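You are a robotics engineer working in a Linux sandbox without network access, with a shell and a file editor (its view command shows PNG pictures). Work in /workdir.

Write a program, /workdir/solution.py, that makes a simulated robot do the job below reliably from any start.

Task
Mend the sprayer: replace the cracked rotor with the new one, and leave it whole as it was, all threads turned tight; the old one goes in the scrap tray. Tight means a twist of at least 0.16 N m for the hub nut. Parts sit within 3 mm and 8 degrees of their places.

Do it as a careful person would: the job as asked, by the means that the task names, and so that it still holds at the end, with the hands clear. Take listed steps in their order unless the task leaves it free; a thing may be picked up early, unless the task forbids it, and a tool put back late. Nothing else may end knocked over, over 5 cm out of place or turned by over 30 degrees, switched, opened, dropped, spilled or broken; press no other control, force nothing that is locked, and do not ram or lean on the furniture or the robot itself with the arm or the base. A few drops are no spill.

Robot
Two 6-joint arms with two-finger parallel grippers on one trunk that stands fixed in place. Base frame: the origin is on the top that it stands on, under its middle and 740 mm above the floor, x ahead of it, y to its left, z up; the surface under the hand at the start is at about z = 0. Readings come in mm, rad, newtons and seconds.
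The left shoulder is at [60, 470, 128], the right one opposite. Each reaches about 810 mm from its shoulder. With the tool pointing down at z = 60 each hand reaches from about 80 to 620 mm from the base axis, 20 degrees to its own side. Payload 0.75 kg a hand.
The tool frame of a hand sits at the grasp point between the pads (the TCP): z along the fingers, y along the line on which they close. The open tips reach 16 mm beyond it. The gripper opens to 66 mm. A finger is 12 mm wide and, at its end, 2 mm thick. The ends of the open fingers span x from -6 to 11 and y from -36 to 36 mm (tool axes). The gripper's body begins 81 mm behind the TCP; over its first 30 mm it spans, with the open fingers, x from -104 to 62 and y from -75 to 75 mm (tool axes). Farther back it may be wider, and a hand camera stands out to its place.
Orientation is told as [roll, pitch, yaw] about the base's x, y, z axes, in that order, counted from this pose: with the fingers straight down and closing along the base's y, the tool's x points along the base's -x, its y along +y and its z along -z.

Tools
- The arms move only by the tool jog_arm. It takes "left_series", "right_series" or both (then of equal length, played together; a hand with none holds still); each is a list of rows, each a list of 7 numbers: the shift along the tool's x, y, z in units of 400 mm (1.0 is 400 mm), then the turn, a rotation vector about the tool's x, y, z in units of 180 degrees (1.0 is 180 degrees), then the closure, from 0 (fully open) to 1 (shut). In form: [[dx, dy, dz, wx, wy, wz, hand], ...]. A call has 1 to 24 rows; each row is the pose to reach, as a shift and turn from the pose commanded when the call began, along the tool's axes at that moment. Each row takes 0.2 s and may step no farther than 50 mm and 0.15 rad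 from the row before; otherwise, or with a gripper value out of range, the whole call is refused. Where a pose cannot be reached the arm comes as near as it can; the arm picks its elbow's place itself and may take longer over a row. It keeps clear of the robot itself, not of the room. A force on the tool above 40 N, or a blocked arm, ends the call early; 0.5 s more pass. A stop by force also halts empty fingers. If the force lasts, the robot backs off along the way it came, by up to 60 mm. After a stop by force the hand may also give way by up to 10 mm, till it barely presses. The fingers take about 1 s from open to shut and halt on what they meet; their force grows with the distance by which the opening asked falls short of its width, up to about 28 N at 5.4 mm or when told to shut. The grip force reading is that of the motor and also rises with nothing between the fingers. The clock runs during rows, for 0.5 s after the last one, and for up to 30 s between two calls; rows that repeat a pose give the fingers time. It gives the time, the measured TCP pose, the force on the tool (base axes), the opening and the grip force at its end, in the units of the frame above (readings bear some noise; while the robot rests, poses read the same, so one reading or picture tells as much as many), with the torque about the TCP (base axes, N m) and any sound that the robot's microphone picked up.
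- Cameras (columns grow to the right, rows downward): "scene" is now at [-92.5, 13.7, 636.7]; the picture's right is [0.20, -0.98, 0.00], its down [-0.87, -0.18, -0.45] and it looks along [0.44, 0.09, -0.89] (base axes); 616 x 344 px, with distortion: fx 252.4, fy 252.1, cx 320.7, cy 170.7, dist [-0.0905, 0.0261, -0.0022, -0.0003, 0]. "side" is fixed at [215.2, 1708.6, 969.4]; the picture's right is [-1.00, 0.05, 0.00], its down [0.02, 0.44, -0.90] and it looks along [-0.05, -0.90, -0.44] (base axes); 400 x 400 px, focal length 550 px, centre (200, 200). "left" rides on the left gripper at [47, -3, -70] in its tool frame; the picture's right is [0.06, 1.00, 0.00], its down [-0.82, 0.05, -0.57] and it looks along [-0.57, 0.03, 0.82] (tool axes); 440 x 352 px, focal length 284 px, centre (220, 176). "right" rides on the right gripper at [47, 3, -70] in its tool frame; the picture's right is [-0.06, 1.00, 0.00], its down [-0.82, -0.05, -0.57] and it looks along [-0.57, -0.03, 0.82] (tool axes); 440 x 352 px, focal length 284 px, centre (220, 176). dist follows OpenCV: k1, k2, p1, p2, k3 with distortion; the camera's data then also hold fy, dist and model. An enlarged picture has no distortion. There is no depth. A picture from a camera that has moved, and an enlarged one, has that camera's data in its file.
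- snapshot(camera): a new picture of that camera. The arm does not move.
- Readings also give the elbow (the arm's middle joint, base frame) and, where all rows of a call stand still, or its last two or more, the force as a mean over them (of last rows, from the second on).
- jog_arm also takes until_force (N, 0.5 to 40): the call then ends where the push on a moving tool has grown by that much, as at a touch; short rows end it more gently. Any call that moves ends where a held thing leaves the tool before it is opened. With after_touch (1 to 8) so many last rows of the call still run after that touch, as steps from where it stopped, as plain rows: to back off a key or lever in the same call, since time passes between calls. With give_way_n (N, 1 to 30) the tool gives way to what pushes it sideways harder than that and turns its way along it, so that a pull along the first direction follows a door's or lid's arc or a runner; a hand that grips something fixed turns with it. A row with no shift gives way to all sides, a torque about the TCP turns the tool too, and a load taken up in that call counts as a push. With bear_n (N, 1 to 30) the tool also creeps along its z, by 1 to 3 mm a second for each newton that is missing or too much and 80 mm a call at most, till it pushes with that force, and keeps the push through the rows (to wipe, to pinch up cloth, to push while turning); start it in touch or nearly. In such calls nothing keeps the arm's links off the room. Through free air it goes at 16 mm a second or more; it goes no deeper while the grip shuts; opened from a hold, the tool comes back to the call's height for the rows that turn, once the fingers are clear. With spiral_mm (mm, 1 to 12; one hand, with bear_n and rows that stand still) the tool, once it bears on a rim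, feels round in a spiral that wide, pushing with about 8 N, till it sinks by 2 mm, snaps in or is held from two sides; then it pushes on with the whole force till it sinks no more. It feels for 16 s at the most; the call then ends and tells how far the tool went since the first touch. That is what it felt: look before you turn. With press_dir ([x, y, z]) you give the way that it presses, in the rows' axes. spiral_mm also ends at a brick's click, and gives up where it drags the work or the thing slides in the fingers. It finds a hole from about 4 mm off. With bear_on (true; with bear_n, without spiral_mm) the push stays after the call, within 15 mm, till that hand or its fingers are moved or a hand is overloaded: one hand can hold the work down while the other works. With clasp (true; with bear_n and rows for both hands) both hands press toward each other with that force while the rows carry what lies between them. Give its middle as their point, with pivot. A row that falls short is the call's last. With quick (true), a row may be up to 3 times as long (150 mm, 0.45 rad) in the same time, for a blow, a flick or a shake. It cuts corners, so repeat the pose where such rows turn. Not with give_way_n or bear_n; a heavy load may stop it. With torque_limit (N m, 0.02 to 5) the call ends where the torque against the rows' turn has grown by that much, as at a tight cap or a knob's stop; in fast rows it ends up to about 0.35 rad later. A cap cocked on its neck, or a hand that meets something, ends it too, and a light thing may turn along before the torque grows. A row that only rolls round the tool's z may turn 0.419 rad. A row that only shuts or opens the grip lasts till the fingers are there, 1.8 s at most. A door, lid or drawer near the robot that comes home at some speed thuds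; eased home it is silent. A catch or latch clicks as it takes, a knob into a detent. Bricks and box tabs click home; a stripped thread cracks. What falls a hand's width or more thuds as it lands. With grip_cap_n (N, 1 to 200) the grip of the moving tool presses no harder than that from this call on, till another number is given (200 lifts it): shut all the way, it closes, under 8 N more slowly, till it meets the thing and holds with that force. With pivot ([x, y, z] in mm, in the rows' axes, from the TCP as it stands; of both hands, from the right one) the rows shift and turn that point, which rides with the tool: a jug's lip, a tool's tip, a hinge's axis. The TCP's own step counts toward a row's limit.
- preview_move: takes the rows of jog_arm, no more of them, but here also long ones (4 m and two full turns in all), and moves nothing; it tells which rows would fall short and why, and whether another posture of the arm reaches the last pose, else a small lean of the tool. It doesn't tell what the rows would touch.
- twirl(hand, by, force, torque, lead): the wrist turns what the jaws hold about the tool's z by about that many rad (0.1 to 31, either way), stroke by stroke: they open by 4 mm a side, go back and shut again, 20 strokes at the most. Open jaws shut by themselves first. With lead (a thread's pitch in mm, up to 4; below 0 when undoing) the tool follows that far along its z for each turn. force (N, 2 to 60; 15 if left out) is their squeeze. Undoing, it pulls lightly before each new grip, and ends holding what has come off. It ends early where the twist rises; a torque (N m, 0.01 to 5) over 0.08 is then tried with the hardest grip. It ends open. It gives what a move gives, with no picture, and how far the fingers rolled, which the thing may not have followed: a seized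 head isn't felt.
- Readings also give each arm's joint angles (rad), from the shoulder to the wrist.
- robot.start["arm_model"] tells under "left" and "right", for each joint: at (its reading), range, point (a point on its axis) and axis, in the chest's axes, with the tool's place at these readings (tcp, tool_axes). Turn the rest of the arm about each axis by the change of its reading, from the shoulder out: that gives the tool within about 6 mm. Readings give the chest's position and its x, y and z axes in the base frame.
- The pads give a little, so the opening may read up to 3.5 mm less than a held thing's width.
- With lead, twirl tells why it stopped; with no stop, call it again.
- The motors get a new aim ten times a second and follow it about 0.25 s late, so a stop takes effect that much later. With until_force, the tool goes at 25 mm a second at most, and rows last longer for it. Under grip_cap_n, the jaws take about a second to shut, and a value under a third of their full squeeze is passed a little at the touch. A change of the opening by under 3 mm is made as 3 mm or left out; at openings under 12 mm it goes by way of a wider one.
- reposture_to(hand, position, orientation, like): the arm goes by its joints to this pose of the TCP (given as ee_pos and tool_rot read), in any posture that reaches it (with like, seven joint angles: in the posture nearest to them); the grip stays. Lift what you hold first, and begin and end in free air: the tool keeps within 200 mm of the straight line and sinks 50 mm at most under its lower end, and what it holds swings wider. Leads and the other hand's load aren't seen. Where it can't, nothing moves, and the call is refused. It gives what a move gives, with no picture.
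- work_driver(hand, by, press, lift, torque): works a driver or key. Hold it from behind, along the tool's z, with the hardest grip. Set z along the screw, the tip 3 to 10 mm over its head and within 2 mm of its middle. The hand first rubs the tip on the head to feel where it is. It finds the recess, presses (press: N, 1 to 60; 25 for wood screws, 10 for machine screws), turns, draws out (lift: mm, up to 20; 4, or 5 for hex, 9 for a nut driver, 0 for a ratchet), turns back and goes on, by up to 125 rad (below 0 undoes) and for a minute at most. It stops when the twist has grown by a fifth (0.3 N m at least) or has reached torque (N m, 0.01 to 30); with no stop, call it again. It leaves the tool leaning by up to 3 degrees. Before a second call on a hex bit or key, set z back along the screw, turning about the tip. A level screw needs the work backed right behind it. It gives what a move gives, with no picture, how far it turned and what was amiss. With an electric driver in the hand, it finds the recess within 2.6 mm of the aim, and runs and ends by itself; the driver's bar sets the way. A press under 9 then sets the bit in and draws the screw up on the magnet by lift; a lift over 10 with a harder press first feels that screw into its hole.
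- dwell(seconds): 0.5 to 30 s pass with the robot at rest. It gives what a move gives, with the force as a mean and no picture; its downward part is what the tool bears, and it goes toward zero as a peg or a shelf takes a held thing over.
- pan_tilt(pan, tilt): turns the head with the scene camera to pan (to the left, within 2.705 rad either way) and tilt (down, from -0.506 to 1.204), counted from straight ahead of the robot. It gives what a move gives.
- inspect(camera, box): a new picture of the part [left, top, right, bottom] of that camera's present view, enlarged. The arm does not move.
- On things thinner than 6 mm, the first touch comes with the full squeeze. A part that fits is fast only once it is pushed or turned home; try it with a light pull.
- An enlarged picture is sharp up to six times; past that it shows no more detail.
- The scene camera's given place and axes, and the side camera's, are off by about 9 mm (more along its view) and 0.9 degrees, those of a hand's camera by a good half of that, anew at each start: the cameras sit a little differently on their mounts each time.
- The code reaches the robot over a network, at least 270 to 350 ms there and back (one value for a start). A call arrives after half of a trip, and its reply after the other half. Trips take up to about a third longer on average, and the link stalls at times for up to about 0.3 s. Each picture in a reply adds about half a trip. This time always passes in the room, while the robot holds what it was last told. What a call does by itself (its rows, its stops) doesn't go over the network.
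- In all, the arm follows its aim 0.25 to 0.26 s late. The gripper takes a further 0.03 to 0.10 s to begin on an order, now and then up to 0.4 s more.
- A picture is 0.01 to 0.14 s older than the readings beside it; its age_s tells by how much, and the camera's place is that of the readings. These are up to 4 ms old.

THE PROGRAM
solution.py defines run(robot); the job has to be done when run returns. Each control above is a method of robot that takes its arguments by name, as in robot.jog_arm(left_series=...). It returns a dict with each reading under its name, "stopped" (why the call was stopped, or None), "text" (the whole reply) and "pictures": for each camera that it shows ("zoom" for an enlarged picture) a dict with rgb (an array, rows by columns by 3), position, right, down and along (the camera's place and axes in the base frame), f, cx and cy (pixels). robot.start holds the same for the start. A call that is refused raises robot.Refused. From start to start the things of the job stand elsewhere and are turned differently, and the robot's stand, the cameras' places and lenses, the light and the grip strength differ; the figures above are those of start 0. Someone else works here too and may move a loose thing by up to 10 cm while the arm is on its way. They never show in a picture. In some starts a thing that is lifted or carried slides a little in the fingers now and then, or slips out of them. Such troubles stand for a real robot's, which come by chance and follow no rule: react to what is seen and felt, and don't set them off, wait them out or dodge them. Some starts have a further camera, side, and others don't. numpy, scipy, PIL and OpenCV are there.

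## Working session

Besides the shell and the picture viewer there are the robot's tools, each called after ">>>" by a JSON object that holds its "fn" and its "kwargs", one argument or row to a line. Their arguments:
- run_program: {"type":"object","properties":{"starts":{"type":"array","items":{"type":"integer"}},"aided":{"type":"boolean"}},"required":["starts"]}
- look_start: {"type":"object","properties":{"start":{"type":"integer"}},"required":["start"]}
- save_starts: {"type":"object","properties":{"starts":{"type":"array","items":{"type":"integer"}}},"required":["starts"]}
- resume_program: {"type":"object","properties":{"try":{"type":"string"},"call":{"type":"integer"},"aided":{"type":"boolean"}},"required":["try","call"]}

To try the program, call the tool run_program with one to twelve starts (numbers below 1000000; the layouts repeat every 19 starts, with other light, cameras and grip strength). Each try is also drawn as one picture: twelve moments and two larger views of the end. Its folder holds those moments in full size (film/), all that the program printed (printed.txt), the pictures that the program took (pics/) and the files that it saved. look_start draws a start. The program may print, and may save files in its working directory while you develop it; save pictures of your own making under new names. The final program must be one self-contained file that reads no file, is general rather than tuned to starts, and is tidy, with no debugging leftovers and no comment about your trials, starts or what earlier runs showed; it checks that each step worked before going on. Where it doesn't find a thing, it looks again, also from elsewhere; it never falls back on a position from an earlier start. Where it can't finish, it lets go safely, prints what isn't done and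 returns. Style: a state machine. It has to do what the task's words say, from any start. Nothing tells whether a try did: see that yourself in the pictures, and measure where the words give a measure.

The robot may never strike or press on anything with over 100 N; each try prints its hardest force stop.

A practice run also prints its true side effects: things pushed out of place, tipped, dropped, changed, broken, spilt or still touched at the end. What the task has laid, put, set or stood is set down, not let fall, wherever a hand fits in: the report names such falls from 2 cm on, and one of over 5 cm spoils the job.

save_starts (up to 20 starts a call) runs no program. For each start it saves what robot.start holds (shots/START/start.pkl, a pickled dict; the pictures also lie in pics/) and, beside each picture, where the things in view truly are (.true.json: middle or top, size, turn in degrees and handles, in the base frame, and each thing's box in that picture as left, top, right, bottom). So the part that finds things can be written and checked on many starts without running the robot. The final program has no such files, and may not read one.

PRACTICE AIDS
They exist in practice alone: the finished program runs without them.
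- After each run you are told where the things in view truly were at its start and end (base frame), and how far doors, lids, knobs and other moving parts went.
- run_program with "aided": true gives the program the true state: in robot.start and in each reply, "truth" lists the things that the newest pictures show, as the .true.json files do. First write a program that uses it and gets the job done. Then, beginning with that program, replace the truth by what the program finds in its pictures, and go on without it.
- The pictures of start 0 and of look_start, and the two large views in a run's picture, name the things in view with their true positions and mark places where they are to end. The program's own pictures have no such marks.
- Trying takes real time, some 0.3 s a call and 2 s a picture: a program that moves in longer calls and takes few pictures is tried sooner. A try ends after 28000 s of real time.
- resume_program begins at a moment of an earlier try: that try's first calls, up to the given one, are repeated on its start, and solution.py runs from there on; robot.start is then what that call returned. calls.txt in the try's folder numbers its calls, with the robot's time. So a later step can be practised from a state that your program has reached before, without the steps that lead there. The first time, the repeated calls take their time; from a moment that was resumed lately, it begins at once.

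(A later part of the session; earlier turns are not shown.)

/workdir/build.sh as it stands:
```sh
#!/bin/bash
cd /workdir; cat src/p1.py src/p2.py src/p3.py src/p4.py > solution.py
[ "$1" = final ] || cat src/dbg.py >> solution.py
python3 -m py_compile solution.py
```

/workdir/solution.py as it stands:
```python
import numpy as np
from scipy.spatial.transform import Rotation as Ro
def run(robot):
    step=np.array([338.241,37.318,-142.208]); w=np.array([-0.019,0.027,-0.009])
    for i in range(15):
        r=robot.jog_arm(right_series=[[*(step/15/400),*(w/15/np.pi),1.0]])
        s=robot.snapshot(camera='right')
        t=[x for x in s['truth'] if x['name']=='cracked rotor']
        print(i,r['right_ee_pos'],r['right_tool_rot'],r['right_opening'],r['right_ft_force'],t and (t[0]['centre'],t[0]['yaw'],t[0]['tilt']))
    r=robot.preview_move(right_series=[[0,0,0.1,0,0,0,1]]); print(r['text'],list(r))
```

```bash
cd /workdir && ./build.sh && wc -l src/*.py && cat src/p1.py src/p2.py
```

```text
   60 src/dbg.py
  190 src/p1.py
  322 src/p2.py
  300 src/p3.py
  542 src/p4.py
 1414 total
"""Mend the sprayer: take off nut, ring and cracked rotor, fit the new rotor, ring and nut.

Lengths are in mm, angles in rad. All seeing is done with the hand cameras. The dotted filter disc
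of the sprayer serves as a calibration target, so every pose is held in a work frame in which that
disc lies level at the place where it was first seen.
"""
import itertools
from collections import Counter, namedtuple

import cv2
import numpy as np
from scipy.ndimage import distance_transform_edt, map_coordinates, maximum_filter
from scipy.optimize import least_squares
from scipy.spatial import cKDTree
from scipy.spatial.transform import Rotation

# ---------------------------------------------------------------- geometry

UP = np.array([0.0, 0.0, 1.0])
FLIP = np.diag([-1.0, 1.0, -1.0])
TURN = 2 * np.pi


def rotation(vector):
    return Rotation.from_rotvec(vector).as_matrix()


def rotvec(matrix):
    return Rotation.from_matrix(matrix).as_rotvec()


def frame(*axes):
    """The rotation matrix that has these three axes."""
    return Rotation.from_matrix(np.array(axes).T).as_matrix()


def wrap(angle, period=TURN):
    return (angle + period / 2) % period - period / 2


def span(vector):
    """The horizontal length of a vector."""
    return np.hypot(vector[0], vector[1])


class Pose:
    def __init__(self, p=(0, 0, 0), R=np.eye(3)):
        self.p, self.R = np.array(p, float), R

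    def __matmul__(self, other):
        return Pose(self.apply(other.p), self.R @ other.R)

    def inv(self):
        return Pose(-self.p @ self.R, self.R.T)

    def apply(self, points):
        return np.asarray(points) @ self.R.T + self.p

    def shifted(self, shift):
        return Pose(self.p + shift, self.R)

    def at_height(self, z):
        return Pose((self.p[0], self.p[1], z), self.R)

    def turned(self, vector, pivot=None):
        pivot = self.p if pivot is None else pivot
        turn = rotation(vector)
        return Pose(pivot + turn @ (self.p - pivot), turn @ self.R)

    @property
    def heading(self):
        return np.arctan2(-self.R[0, 1], self.R[1, 1])

    @property
    def lean(self):
        return np.arccos(np.clip(self.R[2, 2], -1, 1))


def upright(p, heading):
    return Pose(p, rotation(UP * heading))


def downward(p, heading, tilt=0.0):
    """A tool pose with the fingers down; the camera looks toward the heading."""
    return Pose(p, rotation(UP * heading) @ FLIP @ rotation((0, tilt, 0)))


def line(start, goal, turn, step=25.0, step_turn=0.12):
    """Positions and rotations from start to goal, turning by so much about the vertical."""
    rest = rotvec(rotation(-UP * turn) @ goal.R @ start.R.T)
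    count = max(np.linalg.norm(goal.p - start.p) / step, (abs(turn) + np.linalg.norm(rest)) / step_turn, 1)
    share = np.linspace(0, 1, int(np.ceil(count)) + 1)[1:, None]
    return start.p + share * (goal.p - start.p), rotation(share * UP * turn) @ rotation(share * rest) @ start.R


# ---------------------------------------------------------------- the things of the job

DISC_Z, DOT_PITCH, DOT_RINGS = 60.5, 4.8, range(4, 16)
SHOULDER_Z, STUD_TOP, THREAD_START, THREAD_PITCH = 109.0, 122.0, 118.6, 1.5
TRAY_FLOOR = 4.0

# A shape is a stack of level sections; each gives the signed distance from its edge.
ROTOR_LEVELS = np.array([0, 1.8, 4.5, 7, 10, 13, 15.4, 18.5, 22])
RING_LEVELS = np.linspace(0, 11, 5)
NUT_LEVELS = np.array([0, 4.5, 9, 13.5, 13.9, 16.8, 19.7, 22.6, 25.5, 28])
TRAY_LEVELS = np.linspace(0, 35, 4)
SPINDLE_LEVELS = np.array([97, 103, 109, 113, 118, 122])
BORE = 12.65


def rounded_corner(a, b, radius):
    a, b = a + radius, b + radius
    return np.hypot(np.maximum(a, 0), np.maximum(b, 0)) + np.minimum(np.maximum(a, b), 0) - radius


def rotor_sections(x, y):
    r = np.hypot(x, y)
    blade = rounded_corner(abs(x) - 130.5, abs(y) - (19.0 - 0.056 * abs(x)), 9.0)
    blade = np.where((ROTOR_LEVELS > 1) & (ROTOR_LEVELS < 16), blade, np.inf)
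    return np.maximum(np.minimum(blade, r - 26.1), BORE - r)


def ring_sections(x, y):
    r = np.hypot(x, y)
    return np.maximum(r - 21.0, BORE - r)


def nut_sections(x, y):
    radius = np.select([NUT_LEVELS < 13.7, NUT_LEVELS < 27], [18.83, 18.19], 15.5)
    lobes = np.select([NUT_LEVELS < 13.7, NUT_LEVELS < 27], [0.0, 1.35], 1.07)
    return np.hypot(x, y) - radius - lobes * np.cos(6 * np.arctan2(y, x))


def spindle_sections(x, y):
    return np.hypot(x, y) - np.where(SPINDLE_LEVELS <= SHOULDER_Z, 12.0, 4.0)


def tray_sections(x, y):
    return rounded_corner(abs(x) - 165.0, abs(y) - 60.0, 6.0)


# half: half length and width; period: the turn after which it looks the same (0: round);
# pad: its axis along the tool's x and the height of the pads on it; width: the opening that holds it;
# seat: the height of its underside in the sprayer.
Part = namedtuple('Part', 'name colour levels sections half period pad width seat')
NUT = Part('hub nut', 'dark', tuple(NUT_LEVELS), nut_sections, (20, 20), TURN / 6, (0.0, 16.0), 37.5, 109.0)
RING = Part('thrust ring', 'red', tuple(RING_LEVELS), ring_sections, (21, 21), 0.0, (3.0, 12.5), 41.0, 97.0)
OLD = Part('cracked rotor', 'yellow', tuple(ROTOR_LEVELS), rotor_sections, (131, 26), np.pi, (3.0, 13.0), 51.0, 75.0)
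NEW = OLD._replace(name='new rotor', colour='white')
TRAY = Part('scrap tray', 'blue', tuple(TRAY_LEVELS), tray_sections, (165, 60), np.pi, None, None, None)
SPINDLE = Part('spindle', 'dark', tuple(SPINDLE_LEVELS), spindle_sections, (12, 12), 0.0, None, None, 0.0)

# ---------------------------------------------------------------- the hand

CAMERA = np.array([47.0, 0.0, -70.0])
FINGER_X, PAD_Z = 3.7, 8.0


def finger_edges(opening, length=None):
    """Three edges of each finger that the camera sees against the background, with the finger's side."""
    edges = []
    for side in (-1, 1):
        near = np.array([FINGER_X + 5.08, side * opening / 2, 16.0])
        far, outer = near - (10.16, 0, 0), near + (0, side * 1.38, 0)
        edges += [(near, far, side),
                  (far, far + np.array([-0.343, side * 0.094, -1]) * (length or 40) * (1.5 if length else 1), side),
                  (outer + np.array([0.2, side * 0.454, -1]) * (length or 25), outer, side)]
    return edges


def hand_points():
    """Points on the underside of fingers, camera, body and wrist, in the tool frame."""
    boxes = [(-3, 8, 35, 16), (-12, 13, 47, -10), (-21, 18, 58, -35), (-29, 23, 70, -60),
             (25, 75, 25, -48), (-104, 62, 75, -81), (-104, 85, 80, -130), (-60, 60, 60, -200)]
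    return np.array([(x, y, z) for x0, x1, half, z in boxes
                     for x in np.linspace(x0, x1, 2 + (x1 - x0) // 35)
                     for y in np.linspace(-half, half, 3 + half // 30)])


HAND_POINTS = hand_points()


class Trouble(Exception):
    """A step did not work; it may be tried again."""


class Dropped(Trouble):
    """The hand no longer holds its part."""


# ---------------------------------------------------------------- seeing

class View:
    """A hand camera's picture, with the readings that go with it and the camera's pose in the work frame."""

    def __init__(self, picture, arm):
        self.rgb = picture['rgb']
        self.K = np.array([[picture['f'], 0, picture['cx'] - 0.5], [0, picture['f'], picture['cy'] - 0.5], [0, 0, 1]])
        self.reading, self.joints, self.opening = arm.reading, arm.joints, arm.opening
        self.mount = arm.reading.inv() @ Pose(picture['position'],
                                              frame(picture['right'], picture['down'], picture['along']))
        self.arm = arm
        self.camera = arm.camera_of(self)
        self.size = np.array(self.rgb.shape[1::-1])

    def project(self, points, camera=None):
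        seen = (camera or self.camera).inv().apply(np.atleast_2d(points)) @ self.K.T
        return seen[:, :2] / np.maximum(seen[:, 2:], 1.0)

    def rays(self, pixels, camera=None):
        return np.c_[pixels, np.ones(len(pixels))] @ np.linalg.inv(self.K).T @ (camera or self.camera).R.T

    def ground(self, pixels, z, camera=None):
        """Where these pixels meet the level plane at height z."""
        camera = camera or self.camera
        rays = self.rays(pixels, camera)
        return camera.p + rays * ((z - camera.p[2]) / np.minimum(rays[:, 2:], -1e-3))

    def plan(self, image, corner, cell, count, flags=cv2.INTER_LINEAR):
        """The image as seen from above, on a square of the level plane through corner."""
        plane = np.c_[(cell, 0, 0), (0, cell, 0), corner - self.camera.p]
        return cv2.warpPerspective(image.astype(np.float32), self.K @ self.camera.R.T @ plane, (count, count),
                                   flags=flags | cv2.WARP_INVERSE_MAP)

    def sample(self, mask, pixels):
        """The mask at these pixels, false outside the picture."""
        spot = np.round(np.clip(pixels, -1, self.size)).astype(int)
        return np.pad(mask, (0, 1))[spot[:, 1], spot[:, 0]]

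    def clear(self, covers=()):
        """The pixels that are hidden neither by a finger nor by one of these (part, pose) pairs."""
        hidden = np.zeros(self.rgb.shape[:2], np.uint8)
        for part, pose in covers:
            hidden[silhouette(self, part, pose)] = 1
        edges = finger_edges(self.opening + (0.0 if self.opening > 65 else 0.8), 60)
        for finger in (edges[:3], edges[3:]):
            corners = self.project([point for edge in finger for point in edge[:2]], self.arm.mount_of(self))
            cv2.fillConvexPoly(hidden, cv2.convexHull(np.round(corners).astype(np.int32)), 1)
        reach = int(round(self.K[0, 0] / 70))
        return cv2.dilate(hidden, np.ones((2 * reach + 1,) * 2, np.uint8)) == 0

    def chroma(self):
        """Red over green, blue over green and brightness."""
        smooth = cv2.GaussianBlur(self.rgb.astype(np.float32), (0, 0), 0.9) + 6
        return smooth[..., 0] / smooth[..., 1], smooth[..., 2] / smooth[..., 1], smooth.mean(2)

    def mask(self, colour):
        red, blue, light = self.chroma()
        red, blue, light = (value / scale for value, scale in zip((red, blue, light), self.arm.balance))
        neutral = (red > np.where(light > 1.1, 0.95, 0.9)) & (red < 1.3) & (blue > 0.72) & (blue < 1.15)
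        mask = {'table': (red < np.where(light > 1.1, 0.95, 0.89)) & (blue > 0.7) & (blue < 1.07) & (light > 0.22),
                'blue': (blue > 1.07) & (red < 0.98) & (light > 0.07),
                'red': red > 1.75,
                'yellow': (blue < 0.7) & (red > 0.98) & (red < 1.4) & (light > 0.25),
                'warm': (blue < 0.74) & (red > 1.0) & (red < 1.75),
                'white': neutral & (light > 0.6),
                'dark': (neutral & (light < 0.85)) | ((light < 0.3) & (red > 0.8) & (red < 1.4))}[colour]
        size = 5 if colour in ('dark', 'white') else 2 if colour == 'red' else 3
        mask = cv2.morphologyEx(mask.astype(np.uint8), cv2.MORPH_OPEN, np.ones((size, size), np.uint8))
        return cv2.morphologyEx(mask, cv2.MORPH_CLOSE, np.ones((7, 7) if colour == 'blue' else (1, 1), np.uint8)) > 0


def colour_balance(views):
    """This camera's colour cast and brightness, taken from the table top."""
    samples = []
    for view in views:
        red, blue, light = view.chroma()
        table = (red < 0.92) & (blue > 0.7) & (blue < 1.1) & (light > 40) & view.clear()
        samples.append(np.c_[red[table], blue[table], light[table]])
    samples = np.vstack(samples)
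    if len(samples) < 5000:
        raise Trouble('the table top is not in view')
    return np.median(samples, axis=0) / (0.76, 0.9, 1.0)


def edge_normal(view, edge, mount):
    """The ends of a finger edge in the picture and the normal that points away from the finger."""
    first, last = view.project(edge[:2], mount)
    along = (last - first) / np.linalg.norm(last - first)
    return first, last, -edge[2] * np.array([along[1], -along[0]])


def find_fingers(views):
    """Pixels on each edge of the open fingers, which stay dark while the background changes."""
    view = views[0]
    grey = np.mean([np.log(each.rgb.mean(2) + 25) for each in views], axis=0)
    grey = cv2.GaussianBlur(grey, (0, 0), 0.7)
    edges, shares = finger_edges(view.opening), np.linspace(0.15, 0.85, 12)[:, None]

    def rise(pixels, normal, reach):
        inner, outer = (map_coordinates(grey, np.moveaxis((pixels + k * normal)[..., ::-1], -1, 0),
                                        order=1, mode='nearest') for k in (-reach, reach))
        return outer - inner

    shifts = np.array(list(itertools.product(np.arange(-11, 11.1, 0.8), np.arange(-8, 8.1, 0.8), range(-15, 16))))
    score = np.zeros(len(shifts))
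    for edge in edges:
        normal = edge_normal(view, edge, view.mount)[2]
        points = edge[0] + shares[::2] * (edge[1] - edge[0]) - shifts[:, None]
        pixels = view.project(points.reshape(-1, 3), view.mount)
        score += np.minimum(rise(pixels, normal, 2.5), 0.6).reshape(len(shifts), -1).sum(1)
    mount, offsets, found = view.mount.shifted(shifts[score.argmax()]), np.arange(-4, 4.01, 0.1), []
    for edge in edges:
        first, last, normal = edge_normal(view, edge, mount)
        pixels = (first + shares * (last - first))[:, None] + offsets[:, None] * normal
        steps = rise(pixels, normal, 0.7)
        found.append((edge, pixels[np.arange(len(pixels)), steps.argmax(1)][steps.max(1) > 0.08]))
    return found


def dots_in_ring(ring):
    return 6 * ring + (ring >= 12)


def find_dots(view, centre):
    """The pixels of small dark dots on the plane of the filter disc."""
    scale, half = 3.0, 115
    corner, count = centre - (half, half, 0), int(2 * half * scale)
    grey = np.log(np.maximum(view.plan(view.rgb.mean(2), corner, 1 / scale, count, cv2.INTER_CUBIC), 0) + 8)
    inside = view.plan(np.ones(view.rgb.shape[:2]), corner, 1 / scale, count) > 0.99
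    inside = cv2.erode(inside.astype(np.uint8), np.ones((17, 17), np.uint8), borderValue=0) > 0
    fine = cv2.GaussianBlur(grey, (0, 0), 0.7 * scale)
    pit = cv2.GaussianBlur(grey, (0, 0), 1.6 * scale) - fine
    y, x = np.nonzero((pit == cv2.dilate(pit, np.ones((7, 7), np.uint8))) & (pit > 0.04) & inside)
    circle = np.round(2.3 * scale * np.exp(1j * np.arange(12) * TURN / 12))
    around = fine[y[:, None] + circle.imag.astype(int), x[:, None] + circle.real.astype(int)] - fine[y, x][:, None]
    keep = (around.min(1) > 0.07) & (around.min(1) > 0.4 * around.max(1))
    x, y = x[keep], y[keep]
    if len(x) < 8:
        return np.zeros((0, 2))
    dx = 0.5 * (pit[y, x - 1] - pit[y, x + 1]) / (pit[y, x - 1] - 2 * pit[y, x] + pit[y, x + 1] - 1e-9)
    dy = 0.5 * (pit[y - 1, x] - pit[y + 1, x]) / (pit[y - 1, x] - 2 * pit[y, x] + pit[y + 1, x] - 1e-9)
    dots = corner + np.c_[x + dx, y + dy, np.zeros(len(x))] / scale
    return view.project(dots[cKDTree(dots).query(dots, k=3)[0][:, 2] < 7.5])


def fit_disc(view, disc, doubt):
    """The camera pose that puts the dots on the disc; doubt is how far off it may be, in steps of two degrees."""
    pixels = find_dots(view, disc.p)
    if len(pixels) < 50:
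        return None

    def flat(camera):
        return disc.inv().apply(view.ground(pixels, disc.p[2], camera))[:, :2]

    def moved(camera, change):
        return camera.turned(change[:3] / 75, disc.p).shifted(change[3:])

    def refine(camera, misfit, **options):
        change = least_squares(lambda c: np.r_[misfit(flat(moved(camera, c))), 0.03 * c], np.zeros(6),
                               max_nfev=12, **options).x
        return moved(camera, change)

    grid = np.fft.fftfreq(256, 1 / 256)
    radius = np.hypot(grid[:, None], grid)
    dotted = (radius > DOT_PITCH * (DOT_RINGS[0] - 0.5)) & (radius < DOT_PITCH * (DOT_RINGS[-1] + 0.5))
    rings = np.fft.rfft2(np.where(dotted, np.cos(TURN * radius / DOT_PITCH), -0.5))
    tilts, reach, guesses = np.radians(2.0) * np.arange(-doubt, doubt + 1), 12 + 8 * doubt, []
    for tilt in itertools.product(tilts, tilts, [0]):
        camera = view.camera.turned(tilt, disc.p)
        for scale in 1 + 0.025 * np.arange(-doubt - 1, doubt + 2):
            cells = np.clip(np.round(flat(camera) * scale + 128), 0, 255).astype(int)
            image = np.zeros((256, 256))
            image[cells[:, 0], cells[:, 1]] = 1
            score = np.fft.irfft2(np.fft.rfft2(image) * rings)[128 - reach:129 + reach, 128 - reach:129 + reach]
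            shift = np.array([*np.unravel_index(score.argmax(), score.shape), reach]) - reach
            guesses.append((score.max(), Pose(disc.p + scale * (camera.p - disc.p) - disc.R @ shift, camera.R)))
    model = np.concatenate([DOT_PITCH * k * np.exp(1j * np.arange(dots_in_ring(k)) * TURN / dots_in_ring(k))
                            for k in DOT_RINGS])
    model = cKDTree(np.c_[model.real, model.imag])
    for _, camera in sorted(guesses, key=lambda guess: -guess[0])[:6]:
        for slack in (0.6, 0.4, 0.25):
            ring = np.clip(np.round(np.linalg.norm(flat(camera), axis=1) / DOT_PITCH), DOT_RINGS[0], DOT_RINGS[-1])
            camera = refine(camera, lambda dots: np.linalg.norm(dots, axis=1) - ring * DOT_PITCH,
                            loss='cauchy', f_scale=slack)
        turns, angles = np.radians(np.arange(-180, 180, 0.25)), np.arctan2(*flat(camera).T[::-1])
        turn = turns[np.cos(dots_in_ring(ring) * (angles + turns[:, None])).sum(1).argmax()]
        camera = camera.turned(UP * turn, disc.p)
        for slack in (1.5, 0.8, 0.5):
            gap, match = model.query(flat(camera))
            camera = refine(camera, lambda dots: (dots - model.data[match])[gap < slack].ravel())
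        if (model.query(flat(camera))[0] < 0.5).sum() > max(45, 0.75 * len(pixels)):
            return camera
    return None


def border(view, mask, clear):
    """The pixels on the edge of a mask, away from what is hidden, and the normals that point out of it."""
    contours = cv2.findContours(mask.astype(np.uint8), cv2.RETR_LIST, cv2.CHAIN_APPROX_NONE)[0]
    points = np.vstack([np.zeros((0, 2), int)] + [contour[:, 0] for contour in contours if len(contour) > 20])
    points = points[(points > 4).all(1) & (points < view.size - 5).all(1) & view.sample(clear, points)]
    slope = np.gradient(cv2.GaussianBlur(mask.astype(np.float32), (0, 0), 1.8))
    normals = -np.stack(slope[::-1], axis=-1)[points[:, 1], points[:, 0]]
    normals /= np.linalg.norm(normals, axis=1, keepdims=True) + 1e-9
    return points + 0.5 * normals, normals


def steepest(view, points, normals, reach):
    """The strongest change of colour along each normal, where there is one."""
    offsets = np.arange(-reach - 0.75, reach + 0.76, 0.25)
    across = (points[:, None] + offsets[:, None] * normals[:, None])[..., ::-1].transpose(2, 0, 1)
    smooth = np.sqrt(cv2.GaussianBlur(view.rgb.astype(np.float32), (0, 0), 0.7) + 20)
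    colours = np.stack([map_coordinates(smooth[..., k], across, order=1, mode='nearest') for k in range(3)], axis=-1)
    steps = np.linalg.norm(colours[:, 6:] - colours[:, :-6], axis=2)
    return (points + offsets[steps.argmax(1) + 3, None] * normals)[steps.max(1) > 0.5]


def outside(view, pixels, part, pose):
    """How far these pixels lie outside the part's silhouette, in pixels."""
    camera = pose.inv() @ view.camera
    rays = view.rays(pixels, camera)
    depth = (np.array(part.levels) - camera.p[2]) / np.where(abs(rays[:, 2:]) < 1e-3, 1e-3, rays[:, 2:])
    distance = part.sections(camera.p[0] + depth * rays[:, :1], camera.p[1] + depth * rays[:, 1:2])
    return np.where(depth > 1, distance * view.K[0, 0] / np.maximum(depth, 1), 1e3).min(1)


def silhouette(view, part, pose):
    """The mask of the part at this pose."""
    corners = pose.apply(list(itertools.product(*[(-h, h) for h in part.half], (0, part.levels[-1]))))
    in_front = view.camera.inv().apply(corners)[:, 2].min() > 5
    box = view.project(corners) if in_front else np.array([(0, 0), view.size])
    low, high = (np.clip(corner, 0, view.size).astype(int) for corner in (box.min(0) - 6, box.max(0) + 6))
    mask = np.zeros(view.size[::-1], bool)
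    if (high - low > 6).all():
        count = (high - low) // 3
        centres = [first + (np.arange(n) + 0.5) * (last - first) / n - 0.5 for first, last, n in zip(low, high, count)]
        gaps = outside(view, np.stack(np.meshgrid(*centres), axis=-1).reshape(-1, 2), part, pose)
        mask[low[1]:high[1], low[0]:high[0]] = cv2.resize(np.clip(gaps, -6, 6).reshape(count[::-1]), tuple(high - low)) < 0
    return mask


# The shares of the outline that lies on an edge, of the silhouette that has the part's colour and of the same
# just outside it; play is how far the part could shift without leaving those edges.
Sighting = namedtuple('Sighting', 'pose edged fill spill play')


def fit_part(view, part, guess, doubt, covers=()):
    """Fit the part's silhouette to the picture; doubt holds the guess's errors along and about the part's axes."""
    mask, clear = view.mask(part.colour), view.clear(covers)
    middle, doubt = Pose(UP * part.levels[-1] / 2), np.array(doubt, float)
    per_mm = view.K[0, 0] / np.linalg.norm(guess.p - view.camera.p)

    def placed(change):
        return guess @ middle @ Pose(change[:3] * doubt[:3], rotation(change[3:] * doubt[3:])) @ middle.inv()

    def refine(change, pixels, slack):
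        def misfit(trial):
            gaps = outside(view, pixels, part, placed(trial)) / slack
            return np.r_[gaps / np.sqrt(1 + gaps ** 2) * max(0.7, slack / 3), trial]

        pixels = pixels[abs(outside(view, pixels, part, placed(change))) < 2.5 * slack][::2]
        return least_squares(misfit, change, max_nfev=12, ftol=1e-4).x if len(pixels) > 10 else change

    def polish(change):
        for reach, slack in ((4, 2.0), (2.5, 1.0), (2, 0.8)):
            change = refine(change, steepest(view, *border(view, silhouette(view, part, placed(change)), clear), reach), slack)
        pose = placed(change)
        shape = silhouette(view, part, pose)
        points, normals = border(view, shape, clear)
        edges = steepest(view, points, normals, 3.5)
        edges = edges[abs(outside(view, edges, part, pose)) < 1.2]
        pulls = np.array([np.clip(outside(view, edges, part, pose.shifted(step))
                                  - outside(view, edges, part, pose.shifted(-step)), -20, 20) for step in np.eye(3)[:2]])
        play = 10 / np.sqrt(np.linalg.eigvalsh(pulls @ pulls.T)[0] + 0.01)
        around = distance_transform_edt(~shape)
        body, rim = shape & clear, (around > 2) & (around < 7) & clear
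        return Sighting(pose, len(edges) / max(len(points), 40), mask[body].sum() / max(body.sum(), 1),
                        mask[rim].sum() / max(rim.sum(), 1), play)

    edge, change = border(view, mask, clear)[0], np.zeros(6)
    for slack in sorted({max(6.0, doubt[0] * per_mm), max(6.0, 4 * per_mm), max(3.0, 1.5 * per_mm)}, reverse=True):
        change = refine(change, edge, slack)
    sighting = polish(change)
    return sighting if sighting.edged > 0.85 else max(sighting, polish(np.zeros(6)), key=lambda each: each.edged)


def footprints(view, part, around, reach, covers, count=3):
    """The most likely level poses of the part within reach of a point, by its colour and footprint."""
    cell, margin = (2.0 if part.half[0] < 50 else 4.0), part.half[0] + 12
    size = 2 * int((reach + margin) / cell) + 1
    corner = around + (-(size // 2) * cell, -(size // 2) * cell, 0.6 * part.levels[-1])
    evidence = view.plan((2.0 * view.mask(part.colour) - 1) * view.clear(covers), corner, cell, size)
    axis = np.arange(-int(margin / cell), int(margin / cell) + 1) * cell
    spots = axis + 1j * axis[:, None]
    headings = np.radians(np.arange(0, 180, 3)) if part.period == np.pi else np.zeros(1)
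    scores = []
    for heading in headings:
        local = (spots * np.exp(-1j * heading))[..., None]
        gap = part.sections(local.real, local.imag).min(-1)
        inner, rim = gap < 0, (gap > 3) & (gap < 12)
        scores.append(cv2.filter2D(evidence, -1, (inner / inner.sum() - 0.5 * rim / rim.sum()).astype(np.float32),
                                   borderType=cv2.BORDER_CONSTANT))
    best, which, poses = np.max(scores, axis=0), np.argmax(scores, axis=0), []
    rows, columns = np.indices(best.shape)
    best[np.hypot(rows - size // 2, columns - size // 2) * cell > reach] = -1
    while len(poses) < count and best.max() > 0.2:
        row, column = np.unravel_index(best.argmax(), best.shape)
        poses.append(upright((corner[0] + column * cell, corner[1] + row * cell, around[2]),
                             headings[which[row, column]]))
        best[np.hypot(rows - row, columns - column) * cell < part.half[1] + 10] = -1
    return poses


def ring_spots(view):
    """Where the red ring may be, the spots with most wood and yellow around them first."""
    _, _, stats, centres = cv2.connectedComponentsWithStats((view.mask('red') & view.clear()).astype(np.uint8))
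    spots = view.ground(centres[1:][stats[1:, cv2.CC_STAT_AREA] >= 8], RING.seat + 5)
    spots[:, 2] = DISC_Z
    warmth = np.array([view.plan(view.mask('warm'), spot - (130, 130, 0), 4.0, 65).mean() for spot in spots])
    return [spots[i] for i in np.argsort(-warmth)[:3] if warmth[i] > 0.05]
```

```bash
cd /workdir && cat src/p3.py
```

```text
# ---------------------------------------------------------------- moving

STILL = ((0, 0, 0), (0, 0, 0))


class Chain:
    """The kinematics of one arm."""

    def __init__(self, start, side):
        model = start['arm_model'][side]
        chest = Pose(start['chest position'], frame(*start['chest axes']))
        self.used = [i for i, (low, high) in enumerate(model['range']) if high > low]
        self.at = np.array(model['at'])[self.used]
        self.low, self.high = np.array(model['range'])[self.used].T
        self.points = chest.apply(np.array(model['point'])[self.used])
        self.axes = np.array(model['axis'])[self.used] @ chest.R.T
        self.axes /= np.linalg.norm(self.axes, axis=1, keepdims=True)
        self.tool = chest @ Pose(model['tcp'], frame(*model['tool_axes']))

    def forward(self, joints, with_jacobian=False):
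        link, axes, points = Pose(), [], []
        for axis, point, turn in zip(self.axes, self.points, rotation(self.axes * (joints - self.at)[:, None])):
            axes.append(link.R @ axis)
            points.append(link.apply(point))
            link = link @ Pose(point - turn @ point, turn)
        tool = link @ self.tool
        if with_jacobian:
            return tool, np.hstack([np.cross(axes, tool.p - np.array(points)) / 200, axes]).T
        return tool

    def inverse(self, goal, joints):
        for _ in range(30):
            tool, jacobian = self.forward(joints, True)
            error = np.r_[(goal.p - tool.p) / 200, rotvec(goal.R @ tool.R.T)]
            if abs(error).max() < 1e-4:
                return joints
            step = np.linalg.solve(jacobian.T @ jacobian + 1e-5 * np.eye(6), jacobian.T @ error)
            joints = joints + step * min(1, 0.4 / abs(step).max())
        return None


class Arm:
    """One arm with its camera. It learns the errors of its joint readings and of its camera's mount."""

    # Joint offsets, shift and turn of the camera on its mount, shift and turn of the disc from where it first seemed.
    ERRORS = np.r_[[0.03] * 6, 3.0, 3.0, 4.5, [0.006] * 3, 30.0, 30.0, 4.0, 0.1]

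    def __init__(self, robot, side):
        self.robot, self.side = robot, side
        self.chain = Chain(robot.start, side)
        self.shoulder = self.chain.points[1]
        self.outward, self.sense = np.sign(self.shoulder[1]), np.sign(self.chain.axes[0, 2])
        self.inward = -self.outward * np.pi / 2
        self.errors, self.nudge, self.balance = np.zeros(len(self.ERRORS)), Pose(), np.array([1.0, 1.0, 120.0])
        self.open_view, self.fingers, self.first_disc, self.disc_fits = None, [], Pose(), []
        self.closure, self.part, self.hold = 0.0, None, None
        self.note(robot.start)

    def note(self, reply):
        side = self.side
        self.reading = Pose(reply[side + '_ee_pos'], Rotation.from_euler('xyz', reply[side + '_tool_rot']).as_matrix() @ FLIP)
        self.joints = np.array(reply[side + '_joint angles'])[self.chain.used]
        self.opening = reply[side + '_opening']
        self.force, self.moment = np.array(reply[side + '_ft_force']), np.array(reply[side + '_moment'])
        self.stopped = reply.get('stopped')
        self.pose = self.nudge @ self.corrected(self, self.errors)

    def corrected(self, state, errors):
        bend = self.chain.forward(state.joints + errors[:6]) @ self.chain.forward(state.joints).inv()
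        return bend @ state.reading

    def mount_of(self, view, errors=None):
        errors = self.errors if errors is None else errors
        return view.mount.turned(errors[9:12], CAMERA).shifted(errors[6:9])

    def camera_of(self, view):
        return self.nudge @ self.corrected(view, self.errors) @ self.mount_of(view)

    def look(self):
        return View(self.robot.snapshot(camera=self.side)['pictures'][self.side], self)

    def zoom(self, view, point, radius):
        """A new picture of the part of the present view that shows a sphere around a point."""
        share = radius * view.K[0, 0] / np.linalg.norm(point - view.camera.p) / (view.size[1] / 2)
        half = view.size / 2 * min(share, 1)
        middle = np.clip(view.project(point)[0], half, view.size - half)
        box = [int(value) for value in (*(middle - half), *(middle + half))]
        return View(self.robot.inspect(camera=self.side, box=box)['pictures']['zoom'], self)

    def disc(self, errors=None):
        """Where the disc lies for this arm."""
        errors = self.errors if errors is None else errors
        return self.first_disc.shifted(errors[12:15]).turned(UP * errors[15])

    def calibrate(self):
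        """Find the errors that best explain the finger edges and all sights of the disc."""
        def misfit(scaled):
            errors, gaps = scaled * self.ERRORS, [scaled]
            mount = self.mount_of(self.open_view, errors)
            for edge, pixels in self.fingers:
                first, _, normal = edge_normal(self.open_view, edge, mount)
                gaps.append(np.arcsinh((pixels - first) @ normal) / 1.2)
            for view, seen in self.disc_fits:
                error = self.disc(errors).inv() @ self.corrected(view, errors) @ self.mount_of(view, errors) @ seen
                gaps += [error.p / 0.7, rotvec(error.R) / 0.005]
            return np.concatenate(gaps)

        self.errors = least_squares(misfit, self.errors / self.ERRORS, max_nfev=20).x * self.ERRORS
        self.anchor(self.nudge)

    def anchor(self, nudge):
        """Set the step from this arm's own frame to the work frame."""
        self.nudge = Pose(nudge.p, frame(*nudge.R.T))
        self.pose = self.nudge @ self.corrected(self, self.errors)

    def solve(self, goal, joints=None):
        """The joint readings for a pose in the work frame, near the given ones; None if out of reach."""
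        joints = self.joints if joints is None else joints
        rest = self.reading.inv() @ self.chain.forward(self.joints)
        found = self.chain.inverse(self.nudge.inv() @ goal @ rest, joints + self.errors[:6])
        if found is None or found[2] < 0.2:
            return None
        found = found - self.errors[:6]
        return found if (found > self.chain.low + 0.04).all() and (found < self.chain.high - 0.04).all() else None

    def posture(self, goal):
        """The joint readings for a pose anywhere, with the elbow up; None if out of reach."""
        bearing = np.arctan2(*(goal.p - self.shoulder)[1::-1])
        return self.solve(goal, np.array([self.sense * bearing, 0.3, 1.5, 0, 1.3, self.sense * wrap(bearing - goal.heading)]))

    def at_ease(self, goal):
        """Whether the arm reaches this pose with some bend left in the elbow and some roll in the wrist."""
        joints = self.posture(goal)
        return joints is not None and joints[2] > 0.38 and abs(joints[-1]) < 2.85

    def trace(self, legs):
        """The joint readings along legs of (start, goal, turn); None if some pose is out of reach."""
        joints, traced = self.joints, []
        for leg in legs:
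            traced.append([])
            for p, R in zip(*line(*leg)):
                joints = self.solve(Pose(p, R), joints)
                if joints is None:
                    return None
                traced[-1].append(joints)
        return traced

    def send(self, steps, **options):
        """Run rows of (shift, turn) in the tool's axes."""
        rows = [[float(value) for value in (*np.divide(shift, 400), *np.divide(turn, np.pi), self.closure)]
                for shift, turn in steps]
        self.note(self.robot.jog_arm(**{self.side + '_series': rows}, **options))

    def follow(self, traced):
        origin = self.chain.forward(self.joints)
        for leg in traced:
            for first in range(0, len(leg), 22):
                poses = [self.chain.forward(joints) for joints in leg[first:first + 22]]
                steps = [origin.inv() @ pose for pose in poses]
                self.send([(step.p, rotvec(step.R)) for step in steps])
                origin = poses[-1]
                self.check_hold()
                if self.stopped:
                    raise Trouble('the %s arm was stopped: %s' % (self.side, self.stopped))

    def shift(self, shift, turn=(0, 0, 0), step=10.0, **options):
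        """A short straight move, given in the work frame's axes."""
        shift, turn = np.array(shift, float) @ self.pose.R, np.array(turn, float) @ self.pose.R
        count = int(min(np.ceil(max(np.linalg.norm(shift) / step, np.linalg.norm(turn) / 0.1, 1)), 24))
        self.send([(shift * i / count, turn * i / count) for i in range(1, count + 1)], **options)

    def toward(self, goal, gain=1.0, **options):
        self.shift(gain * (goal.p - self.pose.p), gain * rotvec(goal.R @ self.pose.R.T), **options)

    def settle(self, goal, across=1.0, along=2.0, tries=6):
        """Work off what sag and friction leave between the tool and the goal."""
        for _ in range(tries):
            gap = goal.p - self.pose.p
            if span(gap) < across and abs(gap[2]) < along and np.linalg.norm(rotvec(goal.R @ self.pose.R.T)) < 0.025:
                return
            self.toward(goal.at_height(self.pose.p[2]) if abs(gap[2]) < along else goal, 0.75)

    def roll(self, angle, step=0.4, rest=0, **options):
        count = int(np.ceil(abs(angle) / step))
        self.send([((0, 0, 0), (0, 0, angle * min(i + 1, count) / count)) for i in range(count + rest)], **options)

    def press(self, force, rows, **options):
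        """Creep along a force, given in the work frame's axes, till the tool bears it."""
        size = float(np.linalg.norm(force))
        self.send([STILL] * rows, bear_n=size, press_dir=(force @ self.pose.R / size).tolist(), **options)

    def grip(self, closure):
        self.closure = closure
        self.send([STILL] * 2)

    def release(self, closure=0.0):
        self.part = self.hold = None
        self.grip(closure)

    def check_hold(self):
        if self.part and self.opening < self.part.width - 14:
            raise Dropped('the %s left the %s hand' % (self.part.name, self.side))

    def points(self):
        """Points on the hand and on what it holds, in the tool frame."""
        if not self.part:
            return HAND_POINTS
        length, width = self.part.half
        corners = [(x, y, 0) for x in np.linspace(-length, length, 2 + length // 12) for y in (-width, width)]
        return np.vstack([HAND_POINTS, self.hold.apply(corners)])


class Room:
    """How high things may stand on each spot of the table: lines of sight to the table top carve the space."""

    CELL, CORNER, SHAPE, TALL, LOW = 10.0, np.array([-300.0, -700.0]), (120, 140), 280.0, 40.0

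    def __init__(self):
        self.spots = self.CORNER + np.moveaxis(np.indices(self.SHAPE), 0, -1) * self.CELL
        self.carved = np.full(self.SHAPE, self.TALL)
        self.mast = np.where(self.distance((0, 0)) < 40, 700.0, 0.0)
        self.views, self.sprayer, self.sprayer_top = [], None, NUT.seat + NUT.levels[-1]
        self.update()

    def distance(self, point):
        return np.linalg.norm(self.spots - point[:2], axis=-1)

    def rebuild(self):
        self.carved[:] = self.TALL
        for view in self.views:
            if view.arm.disc_fits:
                view.camera = view.arm.camera_of(view)
                self.carve(view)
        self.update()

    def carve(self, view):
        free = ((view.mask('table') | view.mask('blue')) & view.clear()).astype(np.uint8)
        free = cv2.erode(free, np.ones((5, 5), np.uint8)) > 0
        flat = self.spots.reshape(-1, 2)
        for z in np.arange(0, min(self.TALL, view.camera.p[2] - 60), 10.0):
            seen = view.sample(free, view.project(np.c_[flat, np.full(len(flat), z)])).reshape(self.SHAPE)
            self.carved[seen] = np.minimum(self.carved[seen], z)

    def update(self):
        heights = self.carved.copy()
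        if self.sprayer:
            local = abs((self.spots - self.sprayer.p[:2]) @ self.sprayer.R[:2, :2])
            radius = self.distance(self.sprayer.p)
            heights[radius < 135] = np.minimum(heights[radius < 135], DISC_Z + 5)
            heights[(local[..., 0] < 135) & (local[..., 1] < 22)] = RING.seat
            heights[radius < 22] = self.sprayer_top
        self.heights = maximum_filter(np.maximum(heights, self.mast), size=5)

    def intrusion(self, points, floor=LOW):
        """How deep these points reach into what may stand there, with a margin; the last axis but one is a body."""
        cells = np.clip(np.round((points[..., :2] - self.CORNER) / self.CELL), 0, np.array(self.SHAPE) - 1).astype(int)
        heights = np.maximum(self.heights[cells[..., 0], cells[..., 1]], floor)
        return np.clip((heights + 6 - points[..., 2]).max(-1), 0, 100)

    def route(self, arm, goal):
        """Joint readings along the lowest short way to the goal that keeps hand and load clear."""
        start, body, ways = arm.pose, arm.points(), []
        shortest = wrap(goal.heading - start.heading)
        end = arm.posture(goal)
        if end is None:
            raise Trouble('the %s arm cannot reach that far' % arm.side)
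        swing, *_, roll = end - arm.joints
        turn = shortest + TURN * np.round((arm.sense * (swing - roll) - shortest) / TURN)
        middle = (start.p + goal.p) / 2
        stops = [None, start.p, goal.p] + [middle + (x, y, 0) for x, y in itertools.product(range(-180, 181, 45), repeat=2)]
        for height, stop in itertools.product((0, 90, 125, 160, 195, 250, 325), stops):
            if 0 < height <= min(start.p[2], goal.p[2]):
                continue
            first, last = start.at_height(max(start.p[2], height)), goal.at_height(max(goal.p[2], height))
            ends = [first, last] if stop is None else [first] + [Pose((*stop[:2], pose.p[2]), pose.R) for pose in (first, last)] + [last]
            poses = [start] + ends + [goal]
            legs = [(a, b, turn if i == len(ends) // 2 else 0.0) for i, (a, b) in enumerate(zip(poses, poses[1:]))]
            legs = [leg for leg in legs if np.linalg.norm(leg[1].p - leg[0].p) > 0.5 or leg[0].R is not leg[1].R]
            ways.append((sum(np.linalg.norm(b.p - a.p) + 30 for a, b, _ in legs), legs))
        best, least = None, np.inf
        for length, legs in sorted(ways, key=lambda way: way[0]):
            if length >= least:
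                break
            cost = length + 20 * sum(self.intrusion(p[:, None] + body @ R.transpose(0, 2, 1)).sum()
                                     for p, R in (line(*leg) for leg in legs))
            traced = arm.trace(legs) if cost < least else None
            if traced:
                best, least = traced, cost
        if best is None:
            raise Trouble('the %s arm finds no way there' % arm.side)
        return best

    def travel(self, arm, goal):
        arm.follow(self.route(arm, goal))

    def open_space(self):
        """The distance of each spot from the nearest one that is not bare table."""
        return distance_transform_edt(self.carved == 0) * self.CELL
```

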